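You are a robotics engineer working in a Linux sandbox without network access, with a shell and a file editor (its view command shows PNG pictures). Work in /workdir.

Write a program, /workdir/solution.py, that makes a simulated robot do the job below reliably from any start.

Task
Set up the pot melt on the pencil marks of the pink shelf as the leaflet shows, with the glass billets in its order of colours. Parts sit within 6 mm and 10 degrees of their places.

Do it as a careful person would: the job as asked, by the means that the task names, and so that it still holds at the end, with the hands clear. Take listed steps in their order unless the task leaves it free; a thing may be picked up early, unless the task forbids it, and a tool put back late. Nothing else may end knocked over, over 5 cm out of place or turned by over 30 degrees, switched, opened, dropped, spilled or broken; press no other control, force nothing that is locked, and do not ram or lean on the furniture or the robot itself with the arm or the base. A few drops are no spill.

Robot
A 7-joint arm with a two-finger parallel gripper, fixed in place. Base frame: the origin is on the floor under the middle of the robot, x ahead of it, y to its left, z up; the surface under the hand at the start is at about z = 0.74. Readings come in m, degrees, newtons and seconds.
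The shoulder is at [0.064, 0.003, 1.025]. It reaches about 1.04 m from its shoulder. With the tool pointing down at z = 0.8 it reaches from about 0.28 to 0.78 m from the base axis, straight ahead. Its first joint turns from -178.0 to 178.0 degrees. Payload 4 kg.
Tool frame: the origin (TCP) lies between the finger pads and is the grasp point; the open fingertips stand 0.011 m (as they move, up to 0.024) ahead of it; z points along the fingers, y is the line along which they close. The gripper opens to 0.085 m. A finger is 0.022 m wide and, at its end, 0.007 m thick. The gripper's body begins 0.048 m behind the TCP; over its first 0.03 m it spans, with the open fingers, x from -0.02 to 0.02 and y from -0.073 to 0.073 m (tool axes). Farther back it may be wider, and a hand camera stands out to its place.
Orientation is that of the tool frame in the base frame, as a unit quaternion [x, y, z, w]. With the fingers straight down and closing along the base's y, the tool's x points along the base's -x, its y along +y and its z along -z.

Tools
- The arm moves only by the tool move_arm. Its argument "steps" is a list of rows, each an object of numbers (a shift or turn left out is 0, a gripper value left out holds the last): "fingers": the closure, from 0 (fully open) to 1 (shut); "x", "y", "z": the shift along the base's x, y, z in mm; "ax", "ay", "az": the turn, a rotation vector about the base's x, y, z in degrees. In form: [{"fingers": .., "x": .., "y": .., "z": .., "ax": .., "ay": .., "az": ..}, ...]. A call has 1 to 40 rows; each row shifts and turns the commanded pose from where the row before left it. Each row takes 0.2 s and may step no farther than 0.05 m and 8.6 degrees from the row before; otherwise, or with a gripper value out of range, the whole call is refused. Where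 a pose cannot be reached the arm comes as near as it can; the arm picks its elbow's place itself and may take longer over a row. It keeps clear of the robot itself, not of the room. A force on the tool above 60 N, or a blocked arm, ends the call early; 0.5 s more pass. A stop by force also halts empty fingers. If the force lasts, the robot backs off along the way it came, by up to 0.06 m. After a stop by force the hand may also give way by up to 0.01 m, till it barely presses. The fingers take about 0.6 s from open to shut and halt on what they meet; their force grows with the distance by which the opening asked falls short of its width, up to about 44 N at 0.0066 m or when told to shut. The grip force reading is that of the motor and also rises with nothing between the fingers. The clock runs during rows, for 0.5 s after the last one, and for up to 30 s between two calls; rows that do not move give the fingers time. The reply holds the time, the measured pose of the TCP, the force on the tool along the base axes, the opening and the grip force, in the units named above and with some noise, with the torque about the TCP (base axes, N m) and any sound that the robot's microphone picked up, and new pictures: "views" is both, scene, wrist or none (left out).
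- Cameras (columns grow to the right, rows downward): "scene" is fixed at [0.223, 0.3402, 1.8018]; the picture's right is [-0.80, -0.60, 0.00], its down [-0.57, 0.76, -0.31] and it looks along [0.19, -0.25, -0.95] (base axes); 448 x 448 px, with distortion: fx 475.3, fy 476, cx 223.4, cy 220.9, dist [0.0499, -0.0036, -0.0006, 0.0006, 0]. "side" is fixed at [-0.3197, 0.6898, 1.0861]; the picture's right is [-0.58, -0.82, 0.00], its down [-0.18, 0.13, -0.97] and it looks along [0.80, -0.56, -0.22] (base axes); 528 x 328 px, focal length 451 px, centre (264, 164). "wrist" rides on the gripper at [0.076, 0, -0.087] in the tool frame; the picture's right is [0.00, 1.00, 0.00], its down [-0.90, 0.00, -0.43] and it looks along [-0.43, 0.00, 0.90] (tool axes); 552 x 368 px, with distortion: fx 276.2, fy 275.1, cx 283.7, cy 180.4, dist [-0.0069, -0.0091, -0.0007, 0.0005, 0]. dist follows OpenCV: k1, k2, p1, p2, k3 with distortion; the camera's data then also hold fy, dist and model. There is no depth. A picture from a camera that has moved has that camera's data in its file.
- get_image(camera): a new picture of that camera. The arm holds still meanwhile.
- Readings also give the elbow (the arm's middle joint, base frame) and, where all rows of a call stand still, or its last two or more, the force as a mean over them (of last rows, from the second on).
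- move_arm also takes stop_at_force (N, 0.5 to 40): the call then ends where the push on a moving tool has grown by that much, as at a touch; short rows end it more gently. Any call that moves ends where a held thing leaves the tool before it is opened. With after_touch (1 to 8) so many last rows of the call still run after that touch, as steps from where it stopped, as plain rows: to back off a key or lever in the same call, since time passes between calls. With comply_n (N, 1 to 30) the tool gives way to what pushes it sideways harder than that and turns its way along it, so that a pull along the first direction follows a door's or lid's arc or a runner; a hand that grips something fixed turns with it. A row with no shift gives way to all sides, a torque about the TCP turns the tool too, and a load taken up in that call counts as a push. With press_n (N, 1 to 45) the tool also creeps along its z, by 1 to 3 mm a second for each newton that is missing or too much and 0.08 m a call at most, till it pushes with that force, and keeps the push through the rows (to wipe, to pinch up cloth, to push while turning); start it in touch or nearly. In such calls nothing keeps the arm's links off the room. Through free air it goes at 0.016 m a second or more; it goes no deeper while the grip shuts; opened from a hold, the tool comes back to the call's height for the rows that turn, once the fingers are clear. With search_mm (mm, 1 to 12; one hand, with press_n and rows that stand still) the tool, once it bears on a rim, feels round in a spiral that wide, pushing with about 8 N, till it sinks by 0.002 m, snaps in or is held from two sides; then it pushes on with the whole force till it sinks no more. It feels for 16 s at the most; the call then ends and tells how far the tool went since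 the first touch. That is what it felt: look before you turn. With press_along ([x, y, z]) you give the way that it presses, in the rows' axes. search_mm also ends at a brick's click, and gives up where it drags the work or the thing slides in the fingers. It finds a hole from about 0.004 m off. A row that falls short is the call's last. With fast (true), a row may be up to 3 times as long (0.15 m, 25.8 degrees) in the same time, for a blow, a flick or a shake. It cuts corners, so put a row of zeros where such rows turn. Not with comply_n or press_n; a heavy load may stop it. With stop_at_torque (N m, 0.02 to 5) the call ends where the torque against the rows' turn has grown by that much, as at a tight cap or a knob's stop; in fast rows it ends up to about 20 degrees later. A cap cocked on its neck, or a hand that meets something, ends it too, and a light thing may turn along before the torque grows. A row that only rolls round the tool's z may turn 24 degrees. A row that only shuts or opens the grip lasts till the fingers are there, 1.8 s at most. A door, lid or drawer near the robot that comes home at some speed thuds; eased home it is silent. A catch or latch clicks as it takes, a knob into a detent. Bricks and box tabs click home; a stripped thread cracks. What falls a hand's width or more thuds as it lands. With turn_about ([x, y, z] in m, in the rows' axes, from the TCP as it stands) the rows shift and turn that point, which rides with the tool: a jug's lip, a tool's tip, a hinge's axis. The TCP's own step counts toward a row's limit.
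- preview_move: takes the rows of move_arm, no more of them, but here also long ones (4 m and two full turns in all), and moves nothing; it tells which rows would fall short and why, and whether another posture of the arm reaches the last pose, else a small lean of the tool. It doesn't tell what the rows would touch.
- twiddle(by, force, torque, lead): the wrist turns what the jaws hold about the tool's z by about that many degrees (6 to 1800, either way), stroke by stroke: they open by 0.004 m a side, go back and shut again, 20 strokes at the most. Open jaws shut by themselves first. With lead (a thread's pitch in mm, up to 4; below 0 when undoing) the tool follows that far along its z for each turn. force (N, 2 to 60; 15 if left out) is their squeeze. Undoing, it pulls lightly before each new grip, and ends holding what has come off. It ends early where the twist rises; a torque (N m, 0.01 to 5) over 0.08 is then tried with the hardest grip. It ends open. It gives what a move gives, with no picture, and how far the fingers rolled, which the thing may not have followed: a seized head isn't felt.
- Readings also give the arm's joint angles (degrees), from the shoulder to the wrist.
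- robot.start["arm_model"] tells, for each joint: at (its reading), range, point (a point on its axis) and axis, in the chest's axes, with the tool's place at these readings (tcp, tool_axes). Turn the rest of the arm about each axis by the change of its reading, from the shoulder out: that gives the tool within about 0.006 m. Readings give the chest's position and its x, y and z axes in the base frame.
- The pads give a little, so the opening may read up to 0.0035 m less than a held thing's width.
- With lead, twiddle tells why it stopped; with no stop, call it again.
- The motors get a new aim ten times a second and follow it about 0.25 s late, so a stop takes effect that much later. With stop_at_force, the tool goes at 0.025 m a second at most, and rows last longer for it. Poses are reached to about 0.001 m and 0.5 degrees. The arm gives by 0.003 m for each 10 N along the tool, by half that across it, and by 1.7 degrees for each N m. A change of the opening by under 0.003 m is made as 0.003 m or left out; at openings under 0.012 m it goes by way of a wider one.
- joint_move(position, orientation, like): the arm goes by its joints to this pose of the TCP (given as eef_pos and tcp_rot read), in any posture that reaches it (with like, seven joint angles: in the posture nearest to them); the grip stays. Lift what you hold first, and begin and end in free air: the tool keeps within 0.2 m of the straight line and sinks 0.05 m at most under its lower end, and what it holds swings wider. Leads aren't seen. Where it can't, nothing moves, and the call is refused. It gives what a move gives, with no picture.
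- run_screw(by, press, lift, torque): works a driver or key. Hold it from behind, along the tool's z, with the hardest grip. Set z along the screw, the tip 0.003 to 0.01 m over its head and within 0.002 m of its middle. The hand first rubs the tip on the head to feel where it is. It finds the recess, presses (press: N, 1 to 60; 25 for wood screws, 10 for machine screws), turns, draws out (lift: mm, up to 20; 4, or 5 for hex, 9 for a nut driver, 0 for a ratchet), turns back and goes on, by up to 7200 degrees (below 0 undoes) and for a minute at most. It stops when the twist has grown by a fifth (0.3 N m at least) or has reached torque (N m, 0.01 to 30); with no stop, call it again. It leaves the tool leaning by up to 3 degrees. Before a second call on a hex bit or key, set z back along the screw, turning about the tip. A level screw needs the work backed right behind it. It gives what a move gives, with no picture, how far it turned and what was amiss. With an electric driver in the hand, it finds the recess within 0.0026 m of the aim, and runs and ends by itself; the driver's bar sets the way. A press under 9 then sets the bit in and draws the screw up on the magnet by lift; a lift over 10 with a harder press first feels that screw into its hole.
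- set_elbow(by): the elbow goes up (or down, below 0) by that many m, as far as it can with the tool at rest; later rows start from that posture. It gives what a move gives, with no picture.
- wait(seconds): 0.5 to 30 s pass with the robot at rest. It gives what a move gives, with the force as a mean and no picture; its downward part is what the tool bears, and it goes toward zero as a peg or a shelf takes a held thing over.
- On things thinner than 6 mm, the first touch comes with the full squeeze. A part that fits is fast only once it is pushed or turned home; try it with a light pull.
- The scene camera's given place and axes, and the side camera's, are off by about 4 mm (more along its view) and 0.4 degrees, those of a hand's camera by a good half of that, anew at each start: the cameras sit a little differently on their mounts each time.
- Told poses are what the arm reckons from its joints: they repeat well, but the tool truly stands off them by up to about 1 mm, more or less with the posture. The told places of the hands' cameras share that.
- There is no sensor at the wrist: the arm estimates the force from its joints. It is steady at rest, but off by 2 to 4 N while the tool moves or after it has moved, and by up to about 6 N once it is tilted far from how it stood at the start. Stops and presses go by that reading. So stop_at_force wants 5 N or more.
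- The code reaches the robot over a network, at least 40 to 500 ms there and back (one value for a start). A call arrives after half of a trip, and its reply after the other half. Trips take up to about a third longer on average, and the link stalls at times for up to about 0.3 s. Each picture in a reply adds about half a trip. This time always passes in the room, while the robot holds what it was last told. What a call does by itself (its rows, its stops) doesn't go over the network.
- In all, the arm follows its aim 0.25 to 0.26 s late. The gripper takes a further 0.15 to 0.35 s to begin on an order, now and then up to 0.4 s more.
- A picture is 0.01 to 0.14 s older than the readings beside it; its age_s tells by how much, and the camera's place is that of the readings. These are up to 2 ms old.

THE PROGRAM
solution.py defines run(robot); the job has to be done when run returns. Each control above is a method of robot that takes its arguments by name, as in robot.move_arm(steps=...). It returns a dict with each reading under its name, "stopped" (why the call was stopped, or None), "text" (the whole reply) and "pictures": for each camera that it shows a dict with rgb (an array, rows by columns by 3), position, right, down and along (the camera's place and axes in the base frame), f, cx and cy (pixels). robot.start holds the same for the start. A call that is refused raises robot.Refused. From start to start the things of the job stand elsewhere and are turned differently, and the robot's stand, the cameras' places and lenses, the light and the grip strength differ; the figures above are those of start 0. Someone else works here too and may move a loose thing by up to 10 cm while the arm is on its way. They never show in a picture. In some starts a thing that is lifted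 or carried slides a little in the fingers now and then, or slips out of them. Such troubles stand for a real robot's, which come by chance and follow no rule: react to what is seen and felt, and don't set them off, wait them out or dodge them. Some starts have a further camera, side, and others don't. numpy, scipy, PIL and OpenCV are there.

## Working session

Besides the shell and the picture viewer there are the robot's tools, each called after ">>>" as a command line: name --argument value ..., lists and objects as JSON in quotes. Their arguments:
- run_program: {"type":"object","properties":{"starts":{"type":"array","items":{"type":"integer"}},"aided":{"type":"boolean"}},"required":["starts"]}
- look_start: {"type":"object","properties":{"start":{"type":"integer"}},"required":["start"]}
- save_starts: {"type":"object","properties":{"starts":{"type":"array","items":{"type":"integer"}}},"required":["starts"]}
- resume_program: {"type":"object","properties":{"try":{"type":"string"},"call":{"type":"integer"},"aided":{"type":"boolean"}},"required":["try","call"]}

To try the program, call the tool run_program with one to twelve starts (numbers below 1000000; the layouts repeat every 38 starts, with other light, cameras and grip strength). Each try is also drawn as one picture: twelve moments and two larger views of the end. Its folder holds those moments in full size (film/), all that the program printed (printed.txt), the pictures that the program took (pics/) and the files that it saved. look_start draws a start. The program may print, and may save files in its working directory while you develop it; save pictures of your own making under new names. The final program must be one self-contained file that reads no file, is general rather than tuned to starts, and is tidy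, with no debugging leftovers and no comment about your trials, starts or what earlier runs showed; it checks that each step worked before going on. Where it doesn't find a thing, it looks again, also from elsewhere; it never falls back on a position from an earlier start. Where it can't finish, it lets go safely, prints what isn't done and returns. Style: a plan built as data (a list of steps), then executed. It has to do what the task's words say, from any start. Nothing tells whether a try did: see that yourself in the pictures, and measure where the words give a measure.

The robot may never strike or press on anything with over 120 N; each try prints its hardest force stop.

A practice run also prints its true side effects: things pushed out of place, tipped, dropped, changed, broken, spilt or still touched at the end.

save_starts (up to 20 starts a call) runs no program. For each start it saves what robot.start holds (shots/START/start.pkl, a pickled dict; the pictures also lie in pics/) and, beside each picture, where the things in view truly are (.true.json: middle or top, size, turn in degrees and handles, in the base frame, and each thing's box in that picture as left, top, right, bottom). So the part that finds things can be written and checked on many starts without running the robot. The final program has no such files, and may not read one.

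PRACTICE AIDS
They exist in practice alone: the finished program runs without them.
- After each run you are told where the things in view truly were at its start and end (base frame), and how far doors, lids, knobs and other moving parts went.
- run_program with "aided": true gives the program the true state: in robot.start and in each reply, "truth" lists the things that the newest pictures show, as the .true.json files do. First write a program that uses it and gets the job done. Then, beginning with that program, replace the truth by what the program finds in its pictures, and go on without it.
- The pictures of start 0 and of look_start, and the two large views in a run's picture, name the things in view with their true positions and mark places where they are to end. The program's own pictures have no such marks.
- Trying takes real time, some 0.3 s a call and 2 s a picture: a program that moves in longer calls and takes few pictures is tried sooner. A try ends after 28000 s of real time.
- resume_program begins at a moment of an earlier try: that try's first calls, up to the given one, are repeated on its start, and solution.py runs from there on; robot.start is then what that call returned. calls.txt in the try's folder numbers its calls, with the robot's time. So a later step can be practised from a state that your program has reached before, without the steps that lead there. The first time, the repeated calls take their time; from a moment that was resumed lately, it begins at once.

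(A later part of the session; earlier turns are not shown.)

View /workdir/v/m1.png

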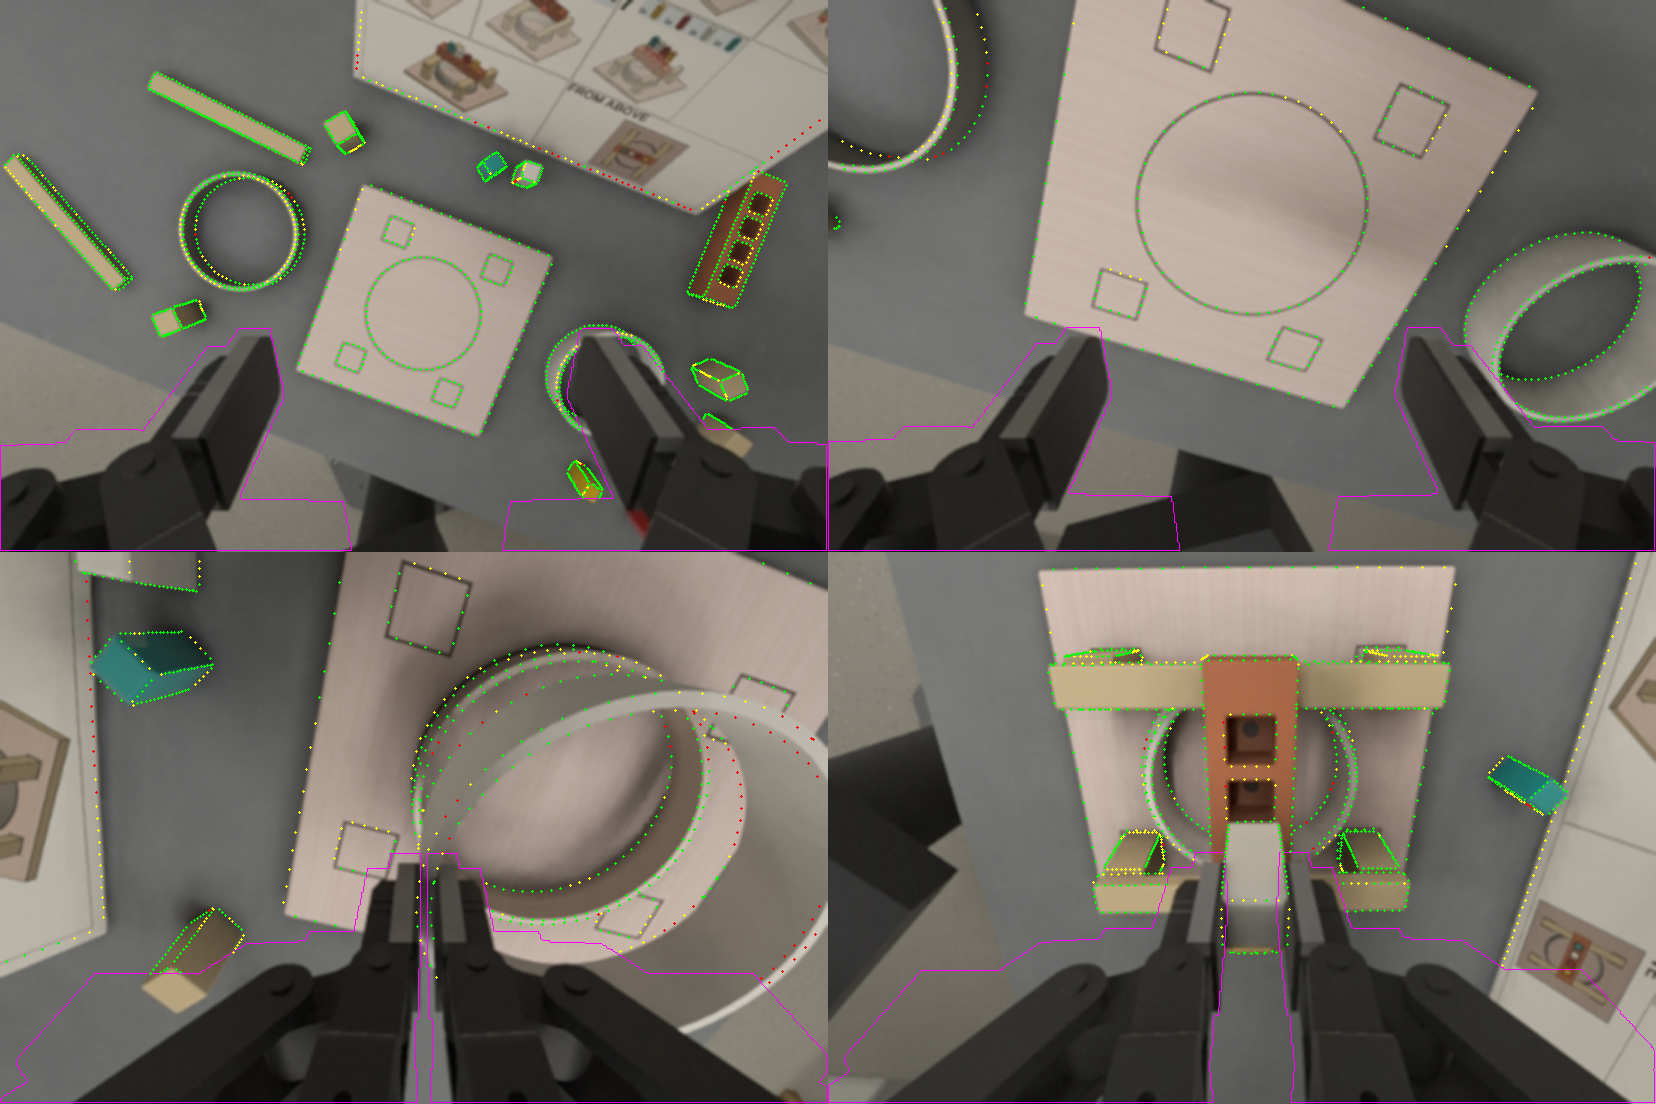

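```bash
cd /workdir && wc -l src/*.py && cat src/a_model.py
```

```text
  251 src/a_model.py
  231 src/b_fit.py
  194 src/c_arm.py
  169 src/d_aided.py
  845 total
"""Set up a pot melt on the pencil marks of the pink shelf, as its leaflet shows.

The parts are found by fitting their known shapes to pictures from the wrist camera.
The job is a list of steps (build_plan); Job.execute works through it, and looks at
each part again after it has been set down. Lengths are in m, angles in radians.
"""
import itertools
from dataclasses import dataclass
from functools import lru_cache

import cv2
import numpy as np
from scipy.optimize import linear_sum_assignment
from scipy.spatial import Delaunay
from scipy.spatial.transform import Rotation

TABLE_Z = 0.74
UP = np.array([0.0, 0.0, 1.0])
DEG = np.pi / 180


class Setback(Exception):
    """An action did not work out; the job looks again and retries."""


# ---------------------------------------------------------------- the parts and the plan

@dataclass(frozen=True)
class Shape:
    name: str
    size: tuple
    colour: str
    count: int = 1
    grip_depth: float = 0.0   # how far below its top the fingertips go
    wall: float = 0.0         # wall thickness of a ring; 0 for a box
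    wells: tuple = ()         # places of the square wells along its x

    @property
    def half(self):
        return np.array(self.size) / 2


WELL_WIDTH, WELL_DEPTH = 0.022, 0.023
MARK_RADIUS, MARK_WIDTH = 0.066, 0.029
MARKS = [(x, y) for y in (-0.078, 0.078) for x in (-0.060, 0.060)]
LEAFLET_LEAN = 35 * DEG

SHELF = Shape("shelf", (0.230, 0.230, 0.014), "pink")
LEAFLET = Shape("leaflet", (0.420, 0.320, 0.003), "white")
RING = Shape("steel ring", (0.130, 0.130, 0.025), "steel", 1, 0.020, wall=0.003)
LINER = Shape("fibre liner", (0.122, 0.122, 0.038), "white", 1, 0.0105, wall=0.004)
PROP = Shape("prop", (0.025, 0.025, 0.050), "tan", 4, 0.028)
BAR = Shape("bridge bar", (0.020, 0.185, 0.012), "tan", 2, 0.010)
CRUCIBLE = Shape("crucible", (0.148, 0.038, 0.030), "clay", 1, 0.023,
                 wells=(-0.042, -0.014, 0.014, 0.042))
BILLETS = {colour: Shape(colour + " billet", (0.018, 0.018, 0.048), colour, 1, 0.019)
           for colour in ("red", "teal", "white", "yellow")}
PARTS = [CRUCIBLE, BAR, LINER, RING, PROP, *BILLETS.values()]


@dataclass(eq=False)
class Thing:
    shape: Shape
    pose: np.ndarray


@dataclass(eq=False)
class Step:
    label: str
    shape: Shape
    place: tuple              # middle of its underside, from the middle of the shelf's top
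    socket: "Step" = None     # the step whose part it goes into
    part: Thing = None        # the thing that has been set there


def build_plan(colours):
    """The leaflet's steps; colours are the billets' from left to right."""
    ring = Step("ring on the circle", RING, (0, 0, 0))
    plan = [ring, Step("liner in the ring", LINER, (0, 0, 0), ring)]
    plan += [Step(f"prop on square {n}", PROP, (x, y, 0)) for n, (x, y) in enumerate(MARKS, 1)]
    level = PROP.size[2]
    plan += [Step(f"bar {n} on its props", BAR, (x, 0, level))
             for n, (x, _) in enumerate(MARKS[:2], 1)]
    level += BAR.size[2]
    crucible = Step("crucible across the bars", CRUCIBLE, (0, 0, level))
    level += CRUCIBLE.size[2] - WELL_DEPTH
    wells = list(zip(colours, CRUCIBLE.wells))
    return plan + [crucible] + [
        Step(f"{colour} billet in its well", BILLETS[colour], (x, 0, level), crucible)
        for colour, x in reversed(wells)]


# ---------------------------------------------------------------- geometry

def turn(vector):
    return Rotation.from_rotvec(vector).as_matrix()


def turn_vector(matrix):
    return Rotation.from_matrix(matrix[:3, :3]).as_rotvec()


def frame(position=(0, 0, 0), axes=np.eye(3)):
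    pose = np.eye(4)
    pose[:3, :3], pose[:3, 3] = axes, position
    return pose


def moved(pose, shift):
    return frame(pose[:3, 3] + shift, pose[:3, :3])


def apply(pose, points):
    return points @ pose[:3, :3].T + pose[:3, 3]


def local(pose, points):
    return (points - pose[:3, 3]) @ pose[:3, :3]


def unit(vectors):
    return vectors / np.maximum(np.linalg.norm(vectors, axis=-1, keepdims=True), 1e-12)


def wrap(angle):
    return (angle + np.pi) % (2 * np.pi) - np.pi


def apart(a, b):
    """Distance and angle between two poses."""
    cosine = (np.trace(a[:3, :3].T @ b[:3, :3]) - 1) / 2
    return np.linalg.norm(a[:3, 3] - b[:3, 3]), np.arccos(np.clip(cosine, -1, 1))


@lru_cache(None)
def symmetries(shape):
    """The turns that leave a shape looking the same."""
    if shape.wall:
        return [frame(axes=turn(UP * a * DEG) @ flip) for a in range(0, 360, 10)
                for flip in (np.eye(3), np.diag([1.0, -1.0, -1.0]))]
    turns = np.rint(Rotation.create_group("O").as_matrix())
    return [frame(axes=r) for r in turns
            if np.allclose(np.abs(r) @ shape.half, shape.half) and (r[2, 2] > 0 or not shape.wells)]


def misfit(shape, pose, goal):
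    """Distance and angle between two poses of a shape, but for its symmetries."""
    return min((apart(pose @ s, goal) for s in symmetries(shape)), key=lambda m: m[1])


def half_height(shape, pose):
    if shape.wall:
        return shape.half[0] * np.hypot(*pose[2, :2]) + shape.half[2] * abs(pose[2, 2])
    return np.abs(pose[2, :3]) @ shape.half


def box_distance(excess):
    return np.linalg.norm(np.maximum(excess, 0), axis=-1) + np.minimum(excess.max(axis=-1), 0)


def distance(thing, points):
    """Signed distance of points from a thing's surface."""
    shape, p = thing.shape, local(thing.pose, points)
    if shape is LEAFLET:   # with the stand behind the board
        return box_distance(np.abs(p + (0, 0, 0.1)) - shape.half - (0, 0, 0.1))
    if shape.wall:
        radial = np.abs(np.hypot(p[..., 0], p[..., 1]) - shape.half[0] + shape.wall / 2)
        return box_distance(np.stack([radial - shape.wall / 2, np.abs(p[..., 2]) - shape.half[2]], -1))
    result = box_distance(np.abs(p) - shape.half)
    for x in shape.wells:
        well = np.abs(p - (x, 0, shape.half[2])) - (WELL_WIDTH / 2, WELL_WIDTH / 2, WELL_DEPTH)
        result = np.maximum(result, -box_distance(well))
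    return result


def clearance(points, things, limit=0.05):
    """The least distance from the points to any of the things, up to the limit."""
    low, high = points.min(axis=0), points.max(axis=0)
    for thing in things:
        centre = thing.pose[:3, 3]
        extent = np.abs(thing.pose[:3, :3]) @ thing.shape.half + limit
        if thing.shape is LEAFLET:
            extent = extent + (0.15, 0.15, 0)
        if np.all(centre + extent > low) and np.all(centre - extent < high):
            near = points[np.all(np.abs(points - centre) < extent, axis=1)]
            if len(near):
                limit = min(limit, distance(thing, near).min())
                if limit <= 0:
                    break
    return limit


def box_surface(low, high, spacing):
    ticks = [np.linspace(a, b, int(np.ceil((b - a) / spacing)) + 1) for a, b in zip(low, high)]
    points = np.stack(np.meshgrid(*ticks), -1).reshape(-1, 3)
    return points[np.any(np.isclose(points, low) | np.isclose(points, high), axis=1)]


def circle(count):
    angles = np.arange(count) * 2 * np.pi / count
    return np.stack([np.cos(angles), np.sin(angles), np.zeros(count)], -1)


@lru_cache(None)
def surface(shape):
    if shape.wall:
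        return np.concatenate([circle(48) * shape.half[0] + UP * z * shape.half[2] for z in (-1, 0, 1)])
    return box_surface(-shape.half, shape.half, 0.01)


# ---------------------------------------------------------------- the hand

FULL_GAP = 0.085
PAD_HALF_WIDTH = 0.011


def tip_reach(gap):
    """How far the fingertips stand ahead of the TCP; they swing on links."""
    return np.sqrt(0.0567 ** 2 - (gap / 2 - 0.0052) ** 2) - 0.0326


def finger_boxes(gap):
    """Pads, finger backs and links as boxes (low, high corner) in the tool frame."""
    y, z = gap / 2, tip_reach(gap)
    one = [((-PAD_HALF_WIDTH, y, z - 0.038), (PAD_HALF_WIDTH, y + 0.007, z)),
           ((-0.009, y + 0.007, z - 0.040), (0.009, y + 0.0135, z - 0.005)),
           ((-0.014, y + 0.001, z - 0.058), (0.014, y + 0.022, z - 0.038)),
           ((-0.012, y + 0.020, z - 0.062), (0.012, y + 0.036, z - 0.042)),
           ((-0.020, min(y, 0.012), -0.048), (0.020, max(y + 0.030, 0.056), z - 0.056))]
    return one + [((lo[0], -hi[1], lo[2]), (hi[0], -lo[1], hi[2])) for lo, hi in one]


def link_corners(gap):
    """Corners round the outer link of the finger on the tool's +y side."""
    y, z = gap / 2, tip_reach(gap)
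    return np.array([(x, *yz) for x in (-0.014, 0.014) for yz in (
        (y + 0.020, z - 0.041), (y + 0.034, z - 0.042), (0.072, -0.068), (0.060, -0.080), (0.030, -0.060))])


HAND_BOXES = [((-0.020, -0.073, -0.100), (0.020, 0.073, -0.048)),    # body with the knuckles
              ((-0.054, -0.020, -0.124), (-0.020, 0.020, -0.084)),   # plug
              ((0.040, -0.046, -0.165), (0.100, 0.046, -0.084)),     # camera
              ((-0.044, -0.044, -0.355), (0.044, 0.044, -0.100))]    # wrist


@lru_cache(None)
def hand_points(gap):
    return np.concatenate([box_surface(lo, hi, 0.007) for lo, hi in finger_boxes(gap)]
                          + [box_surface(lo, hi, 0.02) for lo, hi in HAND_BOXES])
```

```bash
cd /workdir && cat src/b_fit.py
```

```text
# ---------------------------------------------------------------- fitting shapes to pictures

class View:
    """A picture with its camera; mount corrects the camera's told pose."""

    def __init__(self, picture, tool=None, gap=FULL_GAP, mount=np.eye(4)):
        axes = np.stack([picture[key] for key in ("right", "down", "along")], 1)
        self.told = frame(picture["position"], Rotation.from_matrix(axes).as_matrix())
        self.pose = self.told @ mount
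        self.focal = np.array([picture["f"], picture.get("fy", picture["f"])])
        self.centre = np.array([picture["cx"], picture["cy"]])
        self.dist = np.array(picture.get("dist", np.zeros(5)), float)
        self.image = cv2.GaussianBlur(picture["rgb"].astype(np.float32), (0, 0), 0.7)
        self.size = np.array(self.image.shape[1::-1])
        self.tool, self.gap = tool, gap
        self.hand = np.zeros(self.image.shape[:2], np.uint8)
        if tool is not None:
            for low, high in finger_boxes(gap):
                self.paint(self.hand, apply(tool, box_surface(low, high, 1.0)))
            for side in (1, -1):
                self.paint(self.hand, apply(tool, link_corners(gap) * (1, side, 1)))
            self.hand = cv2.dilate(self.hand, np.ones((5, 5), np.uint8))

    @property
    def eye(self):
        return self.pose[:3, 3]

    def project(self, points):
        p = local(self.pose, points)
        depth = np.maximum(p[..., 2], 1e-3)
        x, y = np.clip(p[..., 0] / depth, -2, 2), np.clip(p[..., 1] / depth, -2, 2)
        k1, k2, p1, p2, k3 = self.dist
        r2 = np.minimum(x * x + y * y, 2)
        radial = 1 + r2 * (k1 + r2 * (k2 + r2 * k3))
        return np.stack([x * radial + 2 * p1 * x * y + p2 * (r2 + 2 * x * x),
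                         y * radial + 2 * p2 * x * y + p1 * (r2 + 2 * y * y)], -1) * self.focal + self.centre

    def inside(self, pixels, border=0):
        return np.all((pixels >= border) & (pixels <= self.size - 1 - border), axis=-1)

    def lookup(self, mask, pixels):
        index = np.clip(np.rint(pixels).astype(int), 0, self.size - 1)
        return mask[index[..., 1], index[..., 0]]

    def sample(self, pixels):
        """Colours at an array (rows, columns, 2) of pixel positions."""
        return cv2.remap(self.image, pixels.astype(np.float32), None, cv2.INTER_CUBIC,
                         borderMode=cv2.BORDER_REPLICATE)

    def paint(self, mask, points):
        """Fill the outline of the points into a mask."""
        cv2.fillConvexPoly(mask, cv2.convexHull(np.rint(self.project(points)).astype(np.int32)), 1)

    def visible(self, points, things, held=False):
        """Which points lie in the picture and are hidden neither by the things nor by the hand."""
        pixels = self.project(points)
        clear = self.inside(pixels, 3)
        covered = self.lookup(self.hand, pixels) > 0
        if held:   # between the pads, only what lies in front of the point hides it
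            eye, p = local(self.tool, self.eye), local(self.tool, points)
            covered &= np.any([crosses_box(eye, p, np.add(low, 3e-4), np.subtract(high, 3e-4))
                               for low, high in finger_boxes(self.gap + 0.002)], 0) \
                | (np.abs(p[:, 1]) > self.gap / 2 + 0.004)
        clear &= ~covered
        for thing in things:
            clear[clear] = ~hides(thing, self.eye, points[clear])
        return clear


def crosses_box(eye, points, low, high):
    rays = points - eye
    rays[np.abs(rays) < 1e-9] = 1e-9
    a, b = (low - eye) / rays, (high - eye) / rays
    return np.maximum(np.minimum(a, b).max(axis=1), 0) < np.minimum(np.maximum(a, b).min(axis=1), 1)


def hides(thing, eye, points, skin=2e-4):
    """Whether the thing lies between the eye and each of the points."""
    shape, eye, points = thing.shape, local(thing.pose, eye), local(thing.pose, points)
    half = shape.half - skin
    if not shape.wall:
        return crosses_box(eye, points, -half, half)
    rays = points - eye
    ends = (np.array([[-half[2]], [half[2]]]) - eye[2]) / np.where(np.abs(rays[:, 2]) < 1e-9, 1e-9, rays[:, 2])
    first, last = np.maximum(ends.min(axis=0), 0), np.minimum(ends.max(axis=0), 1)
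    nearest = np.clip(-rays[:, :2] @ eye[:2] / np.maximum((rays[:, :2] ** 2).sum(axis=1), 1e-12), first, last)
    radii = [np.linalg.norm(eye[:2] + rays[:, :2] * t[:, None], axis=1) for t in (nearest, first, last)]
    return (first < last) & (radii[0] < half[0]) & (np.maximum(*radii[1:]) > half[0] - shape.wall + 2 * skin)


def segment(a, b, spacing, inset):
    """Points and directions along a line, kept away from its ends."""
    a, b = np.array(a, float), np.array(b, float)
    length = np.linalg.norm(b - a)
    steps = np.linspace(inset, length - inset, max(int(length / spacing), 2))[:, None]
    return np.hstack([a + steps * (b - a) / length, np.tile((b - a) / length, (len(steps), 1))])


def rectangle(centre, half, spacing, inset=0.003):
    corners = [np.add(centre, (x * half[0], y * half[1], 0)) for x, y in ((-1, -1), (1, -1), (1, 1), (-1, 1))]
    return np.vstack([segment(a, b, spacing, inset) for a, b in zip(corners, corners[1:] + corners[:1])])


def hoop(radius, height, count):
    points = circle(count)
    return np.hstack([points * radius + UP * height, np.cross(UP, points)])


def box_edges(half, spacing, inset):
    edges = [rectangle(UP * z, half, spacing, inset) for z in (half[2], -half[2])]
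    return np.vstack(edges + [segment(half * (x, y, -1), half * (x, y, 1), spacing, min(inset, half[2] / 2))
                              for x in (-1, 1) for y in (-1, 1)])


@lru_cache(None)
def contours(shape):
    """Points on a shape's edges and on its drawn lines: rows of position, direction, is-line."""
    half, lines = shape.half, np.zeros((0, 6))
    if shape is SHELF:
        edges = rectangle(UP * half[2], half, 0.012, 0.008)
        lines = np.vstack([hoop(MARK_RADIUS, half[2], 60)] + [
            rectangle((x, y, half[2]), (MARK_WIDTH / 2,) * 2, 0.006, 0.005) for x, y in MARKS])
    elif shape is LEAFLET:
        edges = rectangle(UP * half[2], half, 0.008, 0.008)
    elif shape.wall:
        edges = np.vstack([hoop(half[0] - inward, z, 72) for inward in (0, shape.wall) for z in (half[2], -half[2])])
    else:
        edges = np.vstack([box_edges(half, 0.003 if max(half) < 0.03 else 0.0045, 0.003)] + [
            rectangle((x, 0, half[2]), (WELL_WIDTH / 2,) * 2, 0.005) for x in shape.wells])
    return np.hstack([np.vstack([edges, lines]), (np.arange(len(edges) + len(lines)) >= len(edges))[:, None]])


@dataclass
class Match:
    """Model points and the edges that the picture shows next to them."""
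    points: np.ndarray
    slope: np.ndarray         # pixels across the edge for each m that the point moves
    offset: np.ndarray        # pixels from the point to the edge
    weight: np.ndarray        # 0 where there is no edge
    share: float              # how much of the shape's outline is in sight

    def rows(self, pivot):
        """Pixels across the edges for shifts along and turns about the pivot's axes."""
        arms = np.cross(self.points - pivot[:3, 3], self.slope)
        return np.hstack([self.slope @ pivot[:3, :3], arms @ pivot[:3, :3]])

    @property
    def support(self):
        return float(np.mean((self.weight > 0) * np.exp(-(self.offset / 1.2) ** 4))) if len(self.offset) else 0.0


def match(view, thing, others, reach, held=False):
    """Look up to reach pixels to either side of each visible model point for its edge."""
    model = contours(thing.shape)
    points, along = apply(thing.pose, model[:, :3]), model[:, 3:6] @ thing.pose[:3, :3].T
    facing = ~hides(thing, view.eye, points)
    keep = facing & view.visible(points, others, held)
    if not keep.any():
        return Match(np.zeros((0, 3)), np.zeros((0, 3)), np.zeros(0), np.zeros(0), 0.0)
    points, along, is_line = points[keep], along[keep], model[keep, 6] > 0
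    pixels = view.project(points)
    motion = np.stack([(view.project(points + 1e-4 * axis) - pixels) / 1e-4 for axis in np.eye(3)], -1)
    tangent = unit(np.einsum("nij,nj->ni", motion, along))
    normal = tangent[:, ::-1] * (1, -1)
    steps = np.arange(-2 * reach - 5, 2 * reach + 6) / 2
    line = pixels[:, None] + steps[None, :, None] * normal[:, None]
    profile = sum(view.sample(line + side * tangent[:, None]) for side in (-1.2, 0, 1.2)) / 3
    level = profile.mean(axis=2)
    rise = np.linalg.norm(profile[:, 5:-3] - profile[:, 3:-5], axis=2) / np.sqrt(3)
    dip = (np.minimum(level[:, 8:], level[:, :-8]) + (level[:, 8:] + level[:, :-8]) / 2) / 2 - level[:, 4:-4]
    strength = np.where(is_line[:, None], dip / 2, rise) / (level[:, 4:-4] + 25)
    left, mid, right = strength[:, :-2], strength[:, 1:-1], strength[:, 2:]
    steps = steps[5:-5]
    peaks = (mid >= left) & (mid > right) & (mid > 0.014)
    merit = peaks * np.minimum(mid, 0.08) * np.exp(-(steps / reach) ** 2 * 1.5)
    best = merit.argmax(axis=1)
    a, b, c = (values[np.arange(len(best)), best] for values in (left, mid, right))
    offset = steps[best] + np.clip((a - c) / np.minimum(a - 2 * b + c, -1e-9), -1, 1) / 4
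    weight = (merit.max(axis=1) > 0) * np.clip(b / 0.06, 0, 1)
    return Match(points, np.einsum("ni,nij->nj", normal, motion), offset, weight, keep.sum() / facing.sum())


def solve(rows, offset, weight, spread, so_far, width):
    """One robust least-squares step, with a prior of that spread about the first guess."""
    scaled, step = rows * spread, np.zeros(len(spread))
    pull = so_far / np.maximum(spread, 1e-12)
    for _ in range(4):
        w = weight / (1 + ((offset - scaled @ step) / width) ** 2) ** 2
        step = np.linalg.solve((scaled.T * w) @ scaled + np.eye(len(spread)), (scaled.T * w) @ offset - pull)
    return step * spread


def nudged(pose, pivot, step):
    return pivot @ frame(step[:3], turn(step[3:])) @ np.linalg.inv(pivot) @ pose


FLAT = np.array([0.02, 0.02, 0, 0, 0, 0.5])
FREE = np.array([0.02, 0.02, 0.005, 0.15, 0.15, 0.5])


def fit(view, thing, others, spread=FLAT, reach=4, pivot=None):
    """The pose near the thing's that fits the picture best, and its match.

    With a pivot the thing is held, and the spread counts along and about the pivot's axes.
    """
    fitted, so_far, held = Thing(thing.shape, thing.pose), np.zeros(6), pivot is not None
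    for span in (reach, reach, max(reach // 2, 2), 2, 2):
        found = match(view, fitted, others, span, held)
        centre = pivot if held else frame(fitted.pose[:3, 3])
        step = solve(found.rows(centre), found.offset, found.weight, spread, so_far, span / 2)
        fitted.pose, so_far = nudged(fitted.pose, centre, step), so_far + step
    return fitted.pose, match(view, fitted, others, 2, held)


def calibrate(views, shelf):
    """Fit the hand camera's mount and the shelf's pose to views of the shelf from several sides."""
    mount, so_far = np.eye(4), np.zeros(12)
    spread = np.r_[FLAT, [0.004] * 3, [0.01] * 3]
    for span in (9, 9, 5, 3, 2, 2):
        for view in views:
            view.pose = view.told @ mount
        found = [match(view, shelf, [], span) for view in views]
        centre = frame(shelf.pose[:3, 3])
        rows = np.vstack([np.hstack([m.rows(centre), -m.rows(view.pose)]) for m, view in zip(found, views)])
        step = solve(rows, np.concatenate([m.offset for m in found]),
                     np.concatenate([m.weight for m in found]), spread, so_far, span / 2)
        shelf.pose, so_far = nudged(shelf.pose, centre, step[:6]), so_far + step
        mount = mount @ frame(step[6:9], turn(step[9:]))
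    return mount, min(m.support for m in found)
```

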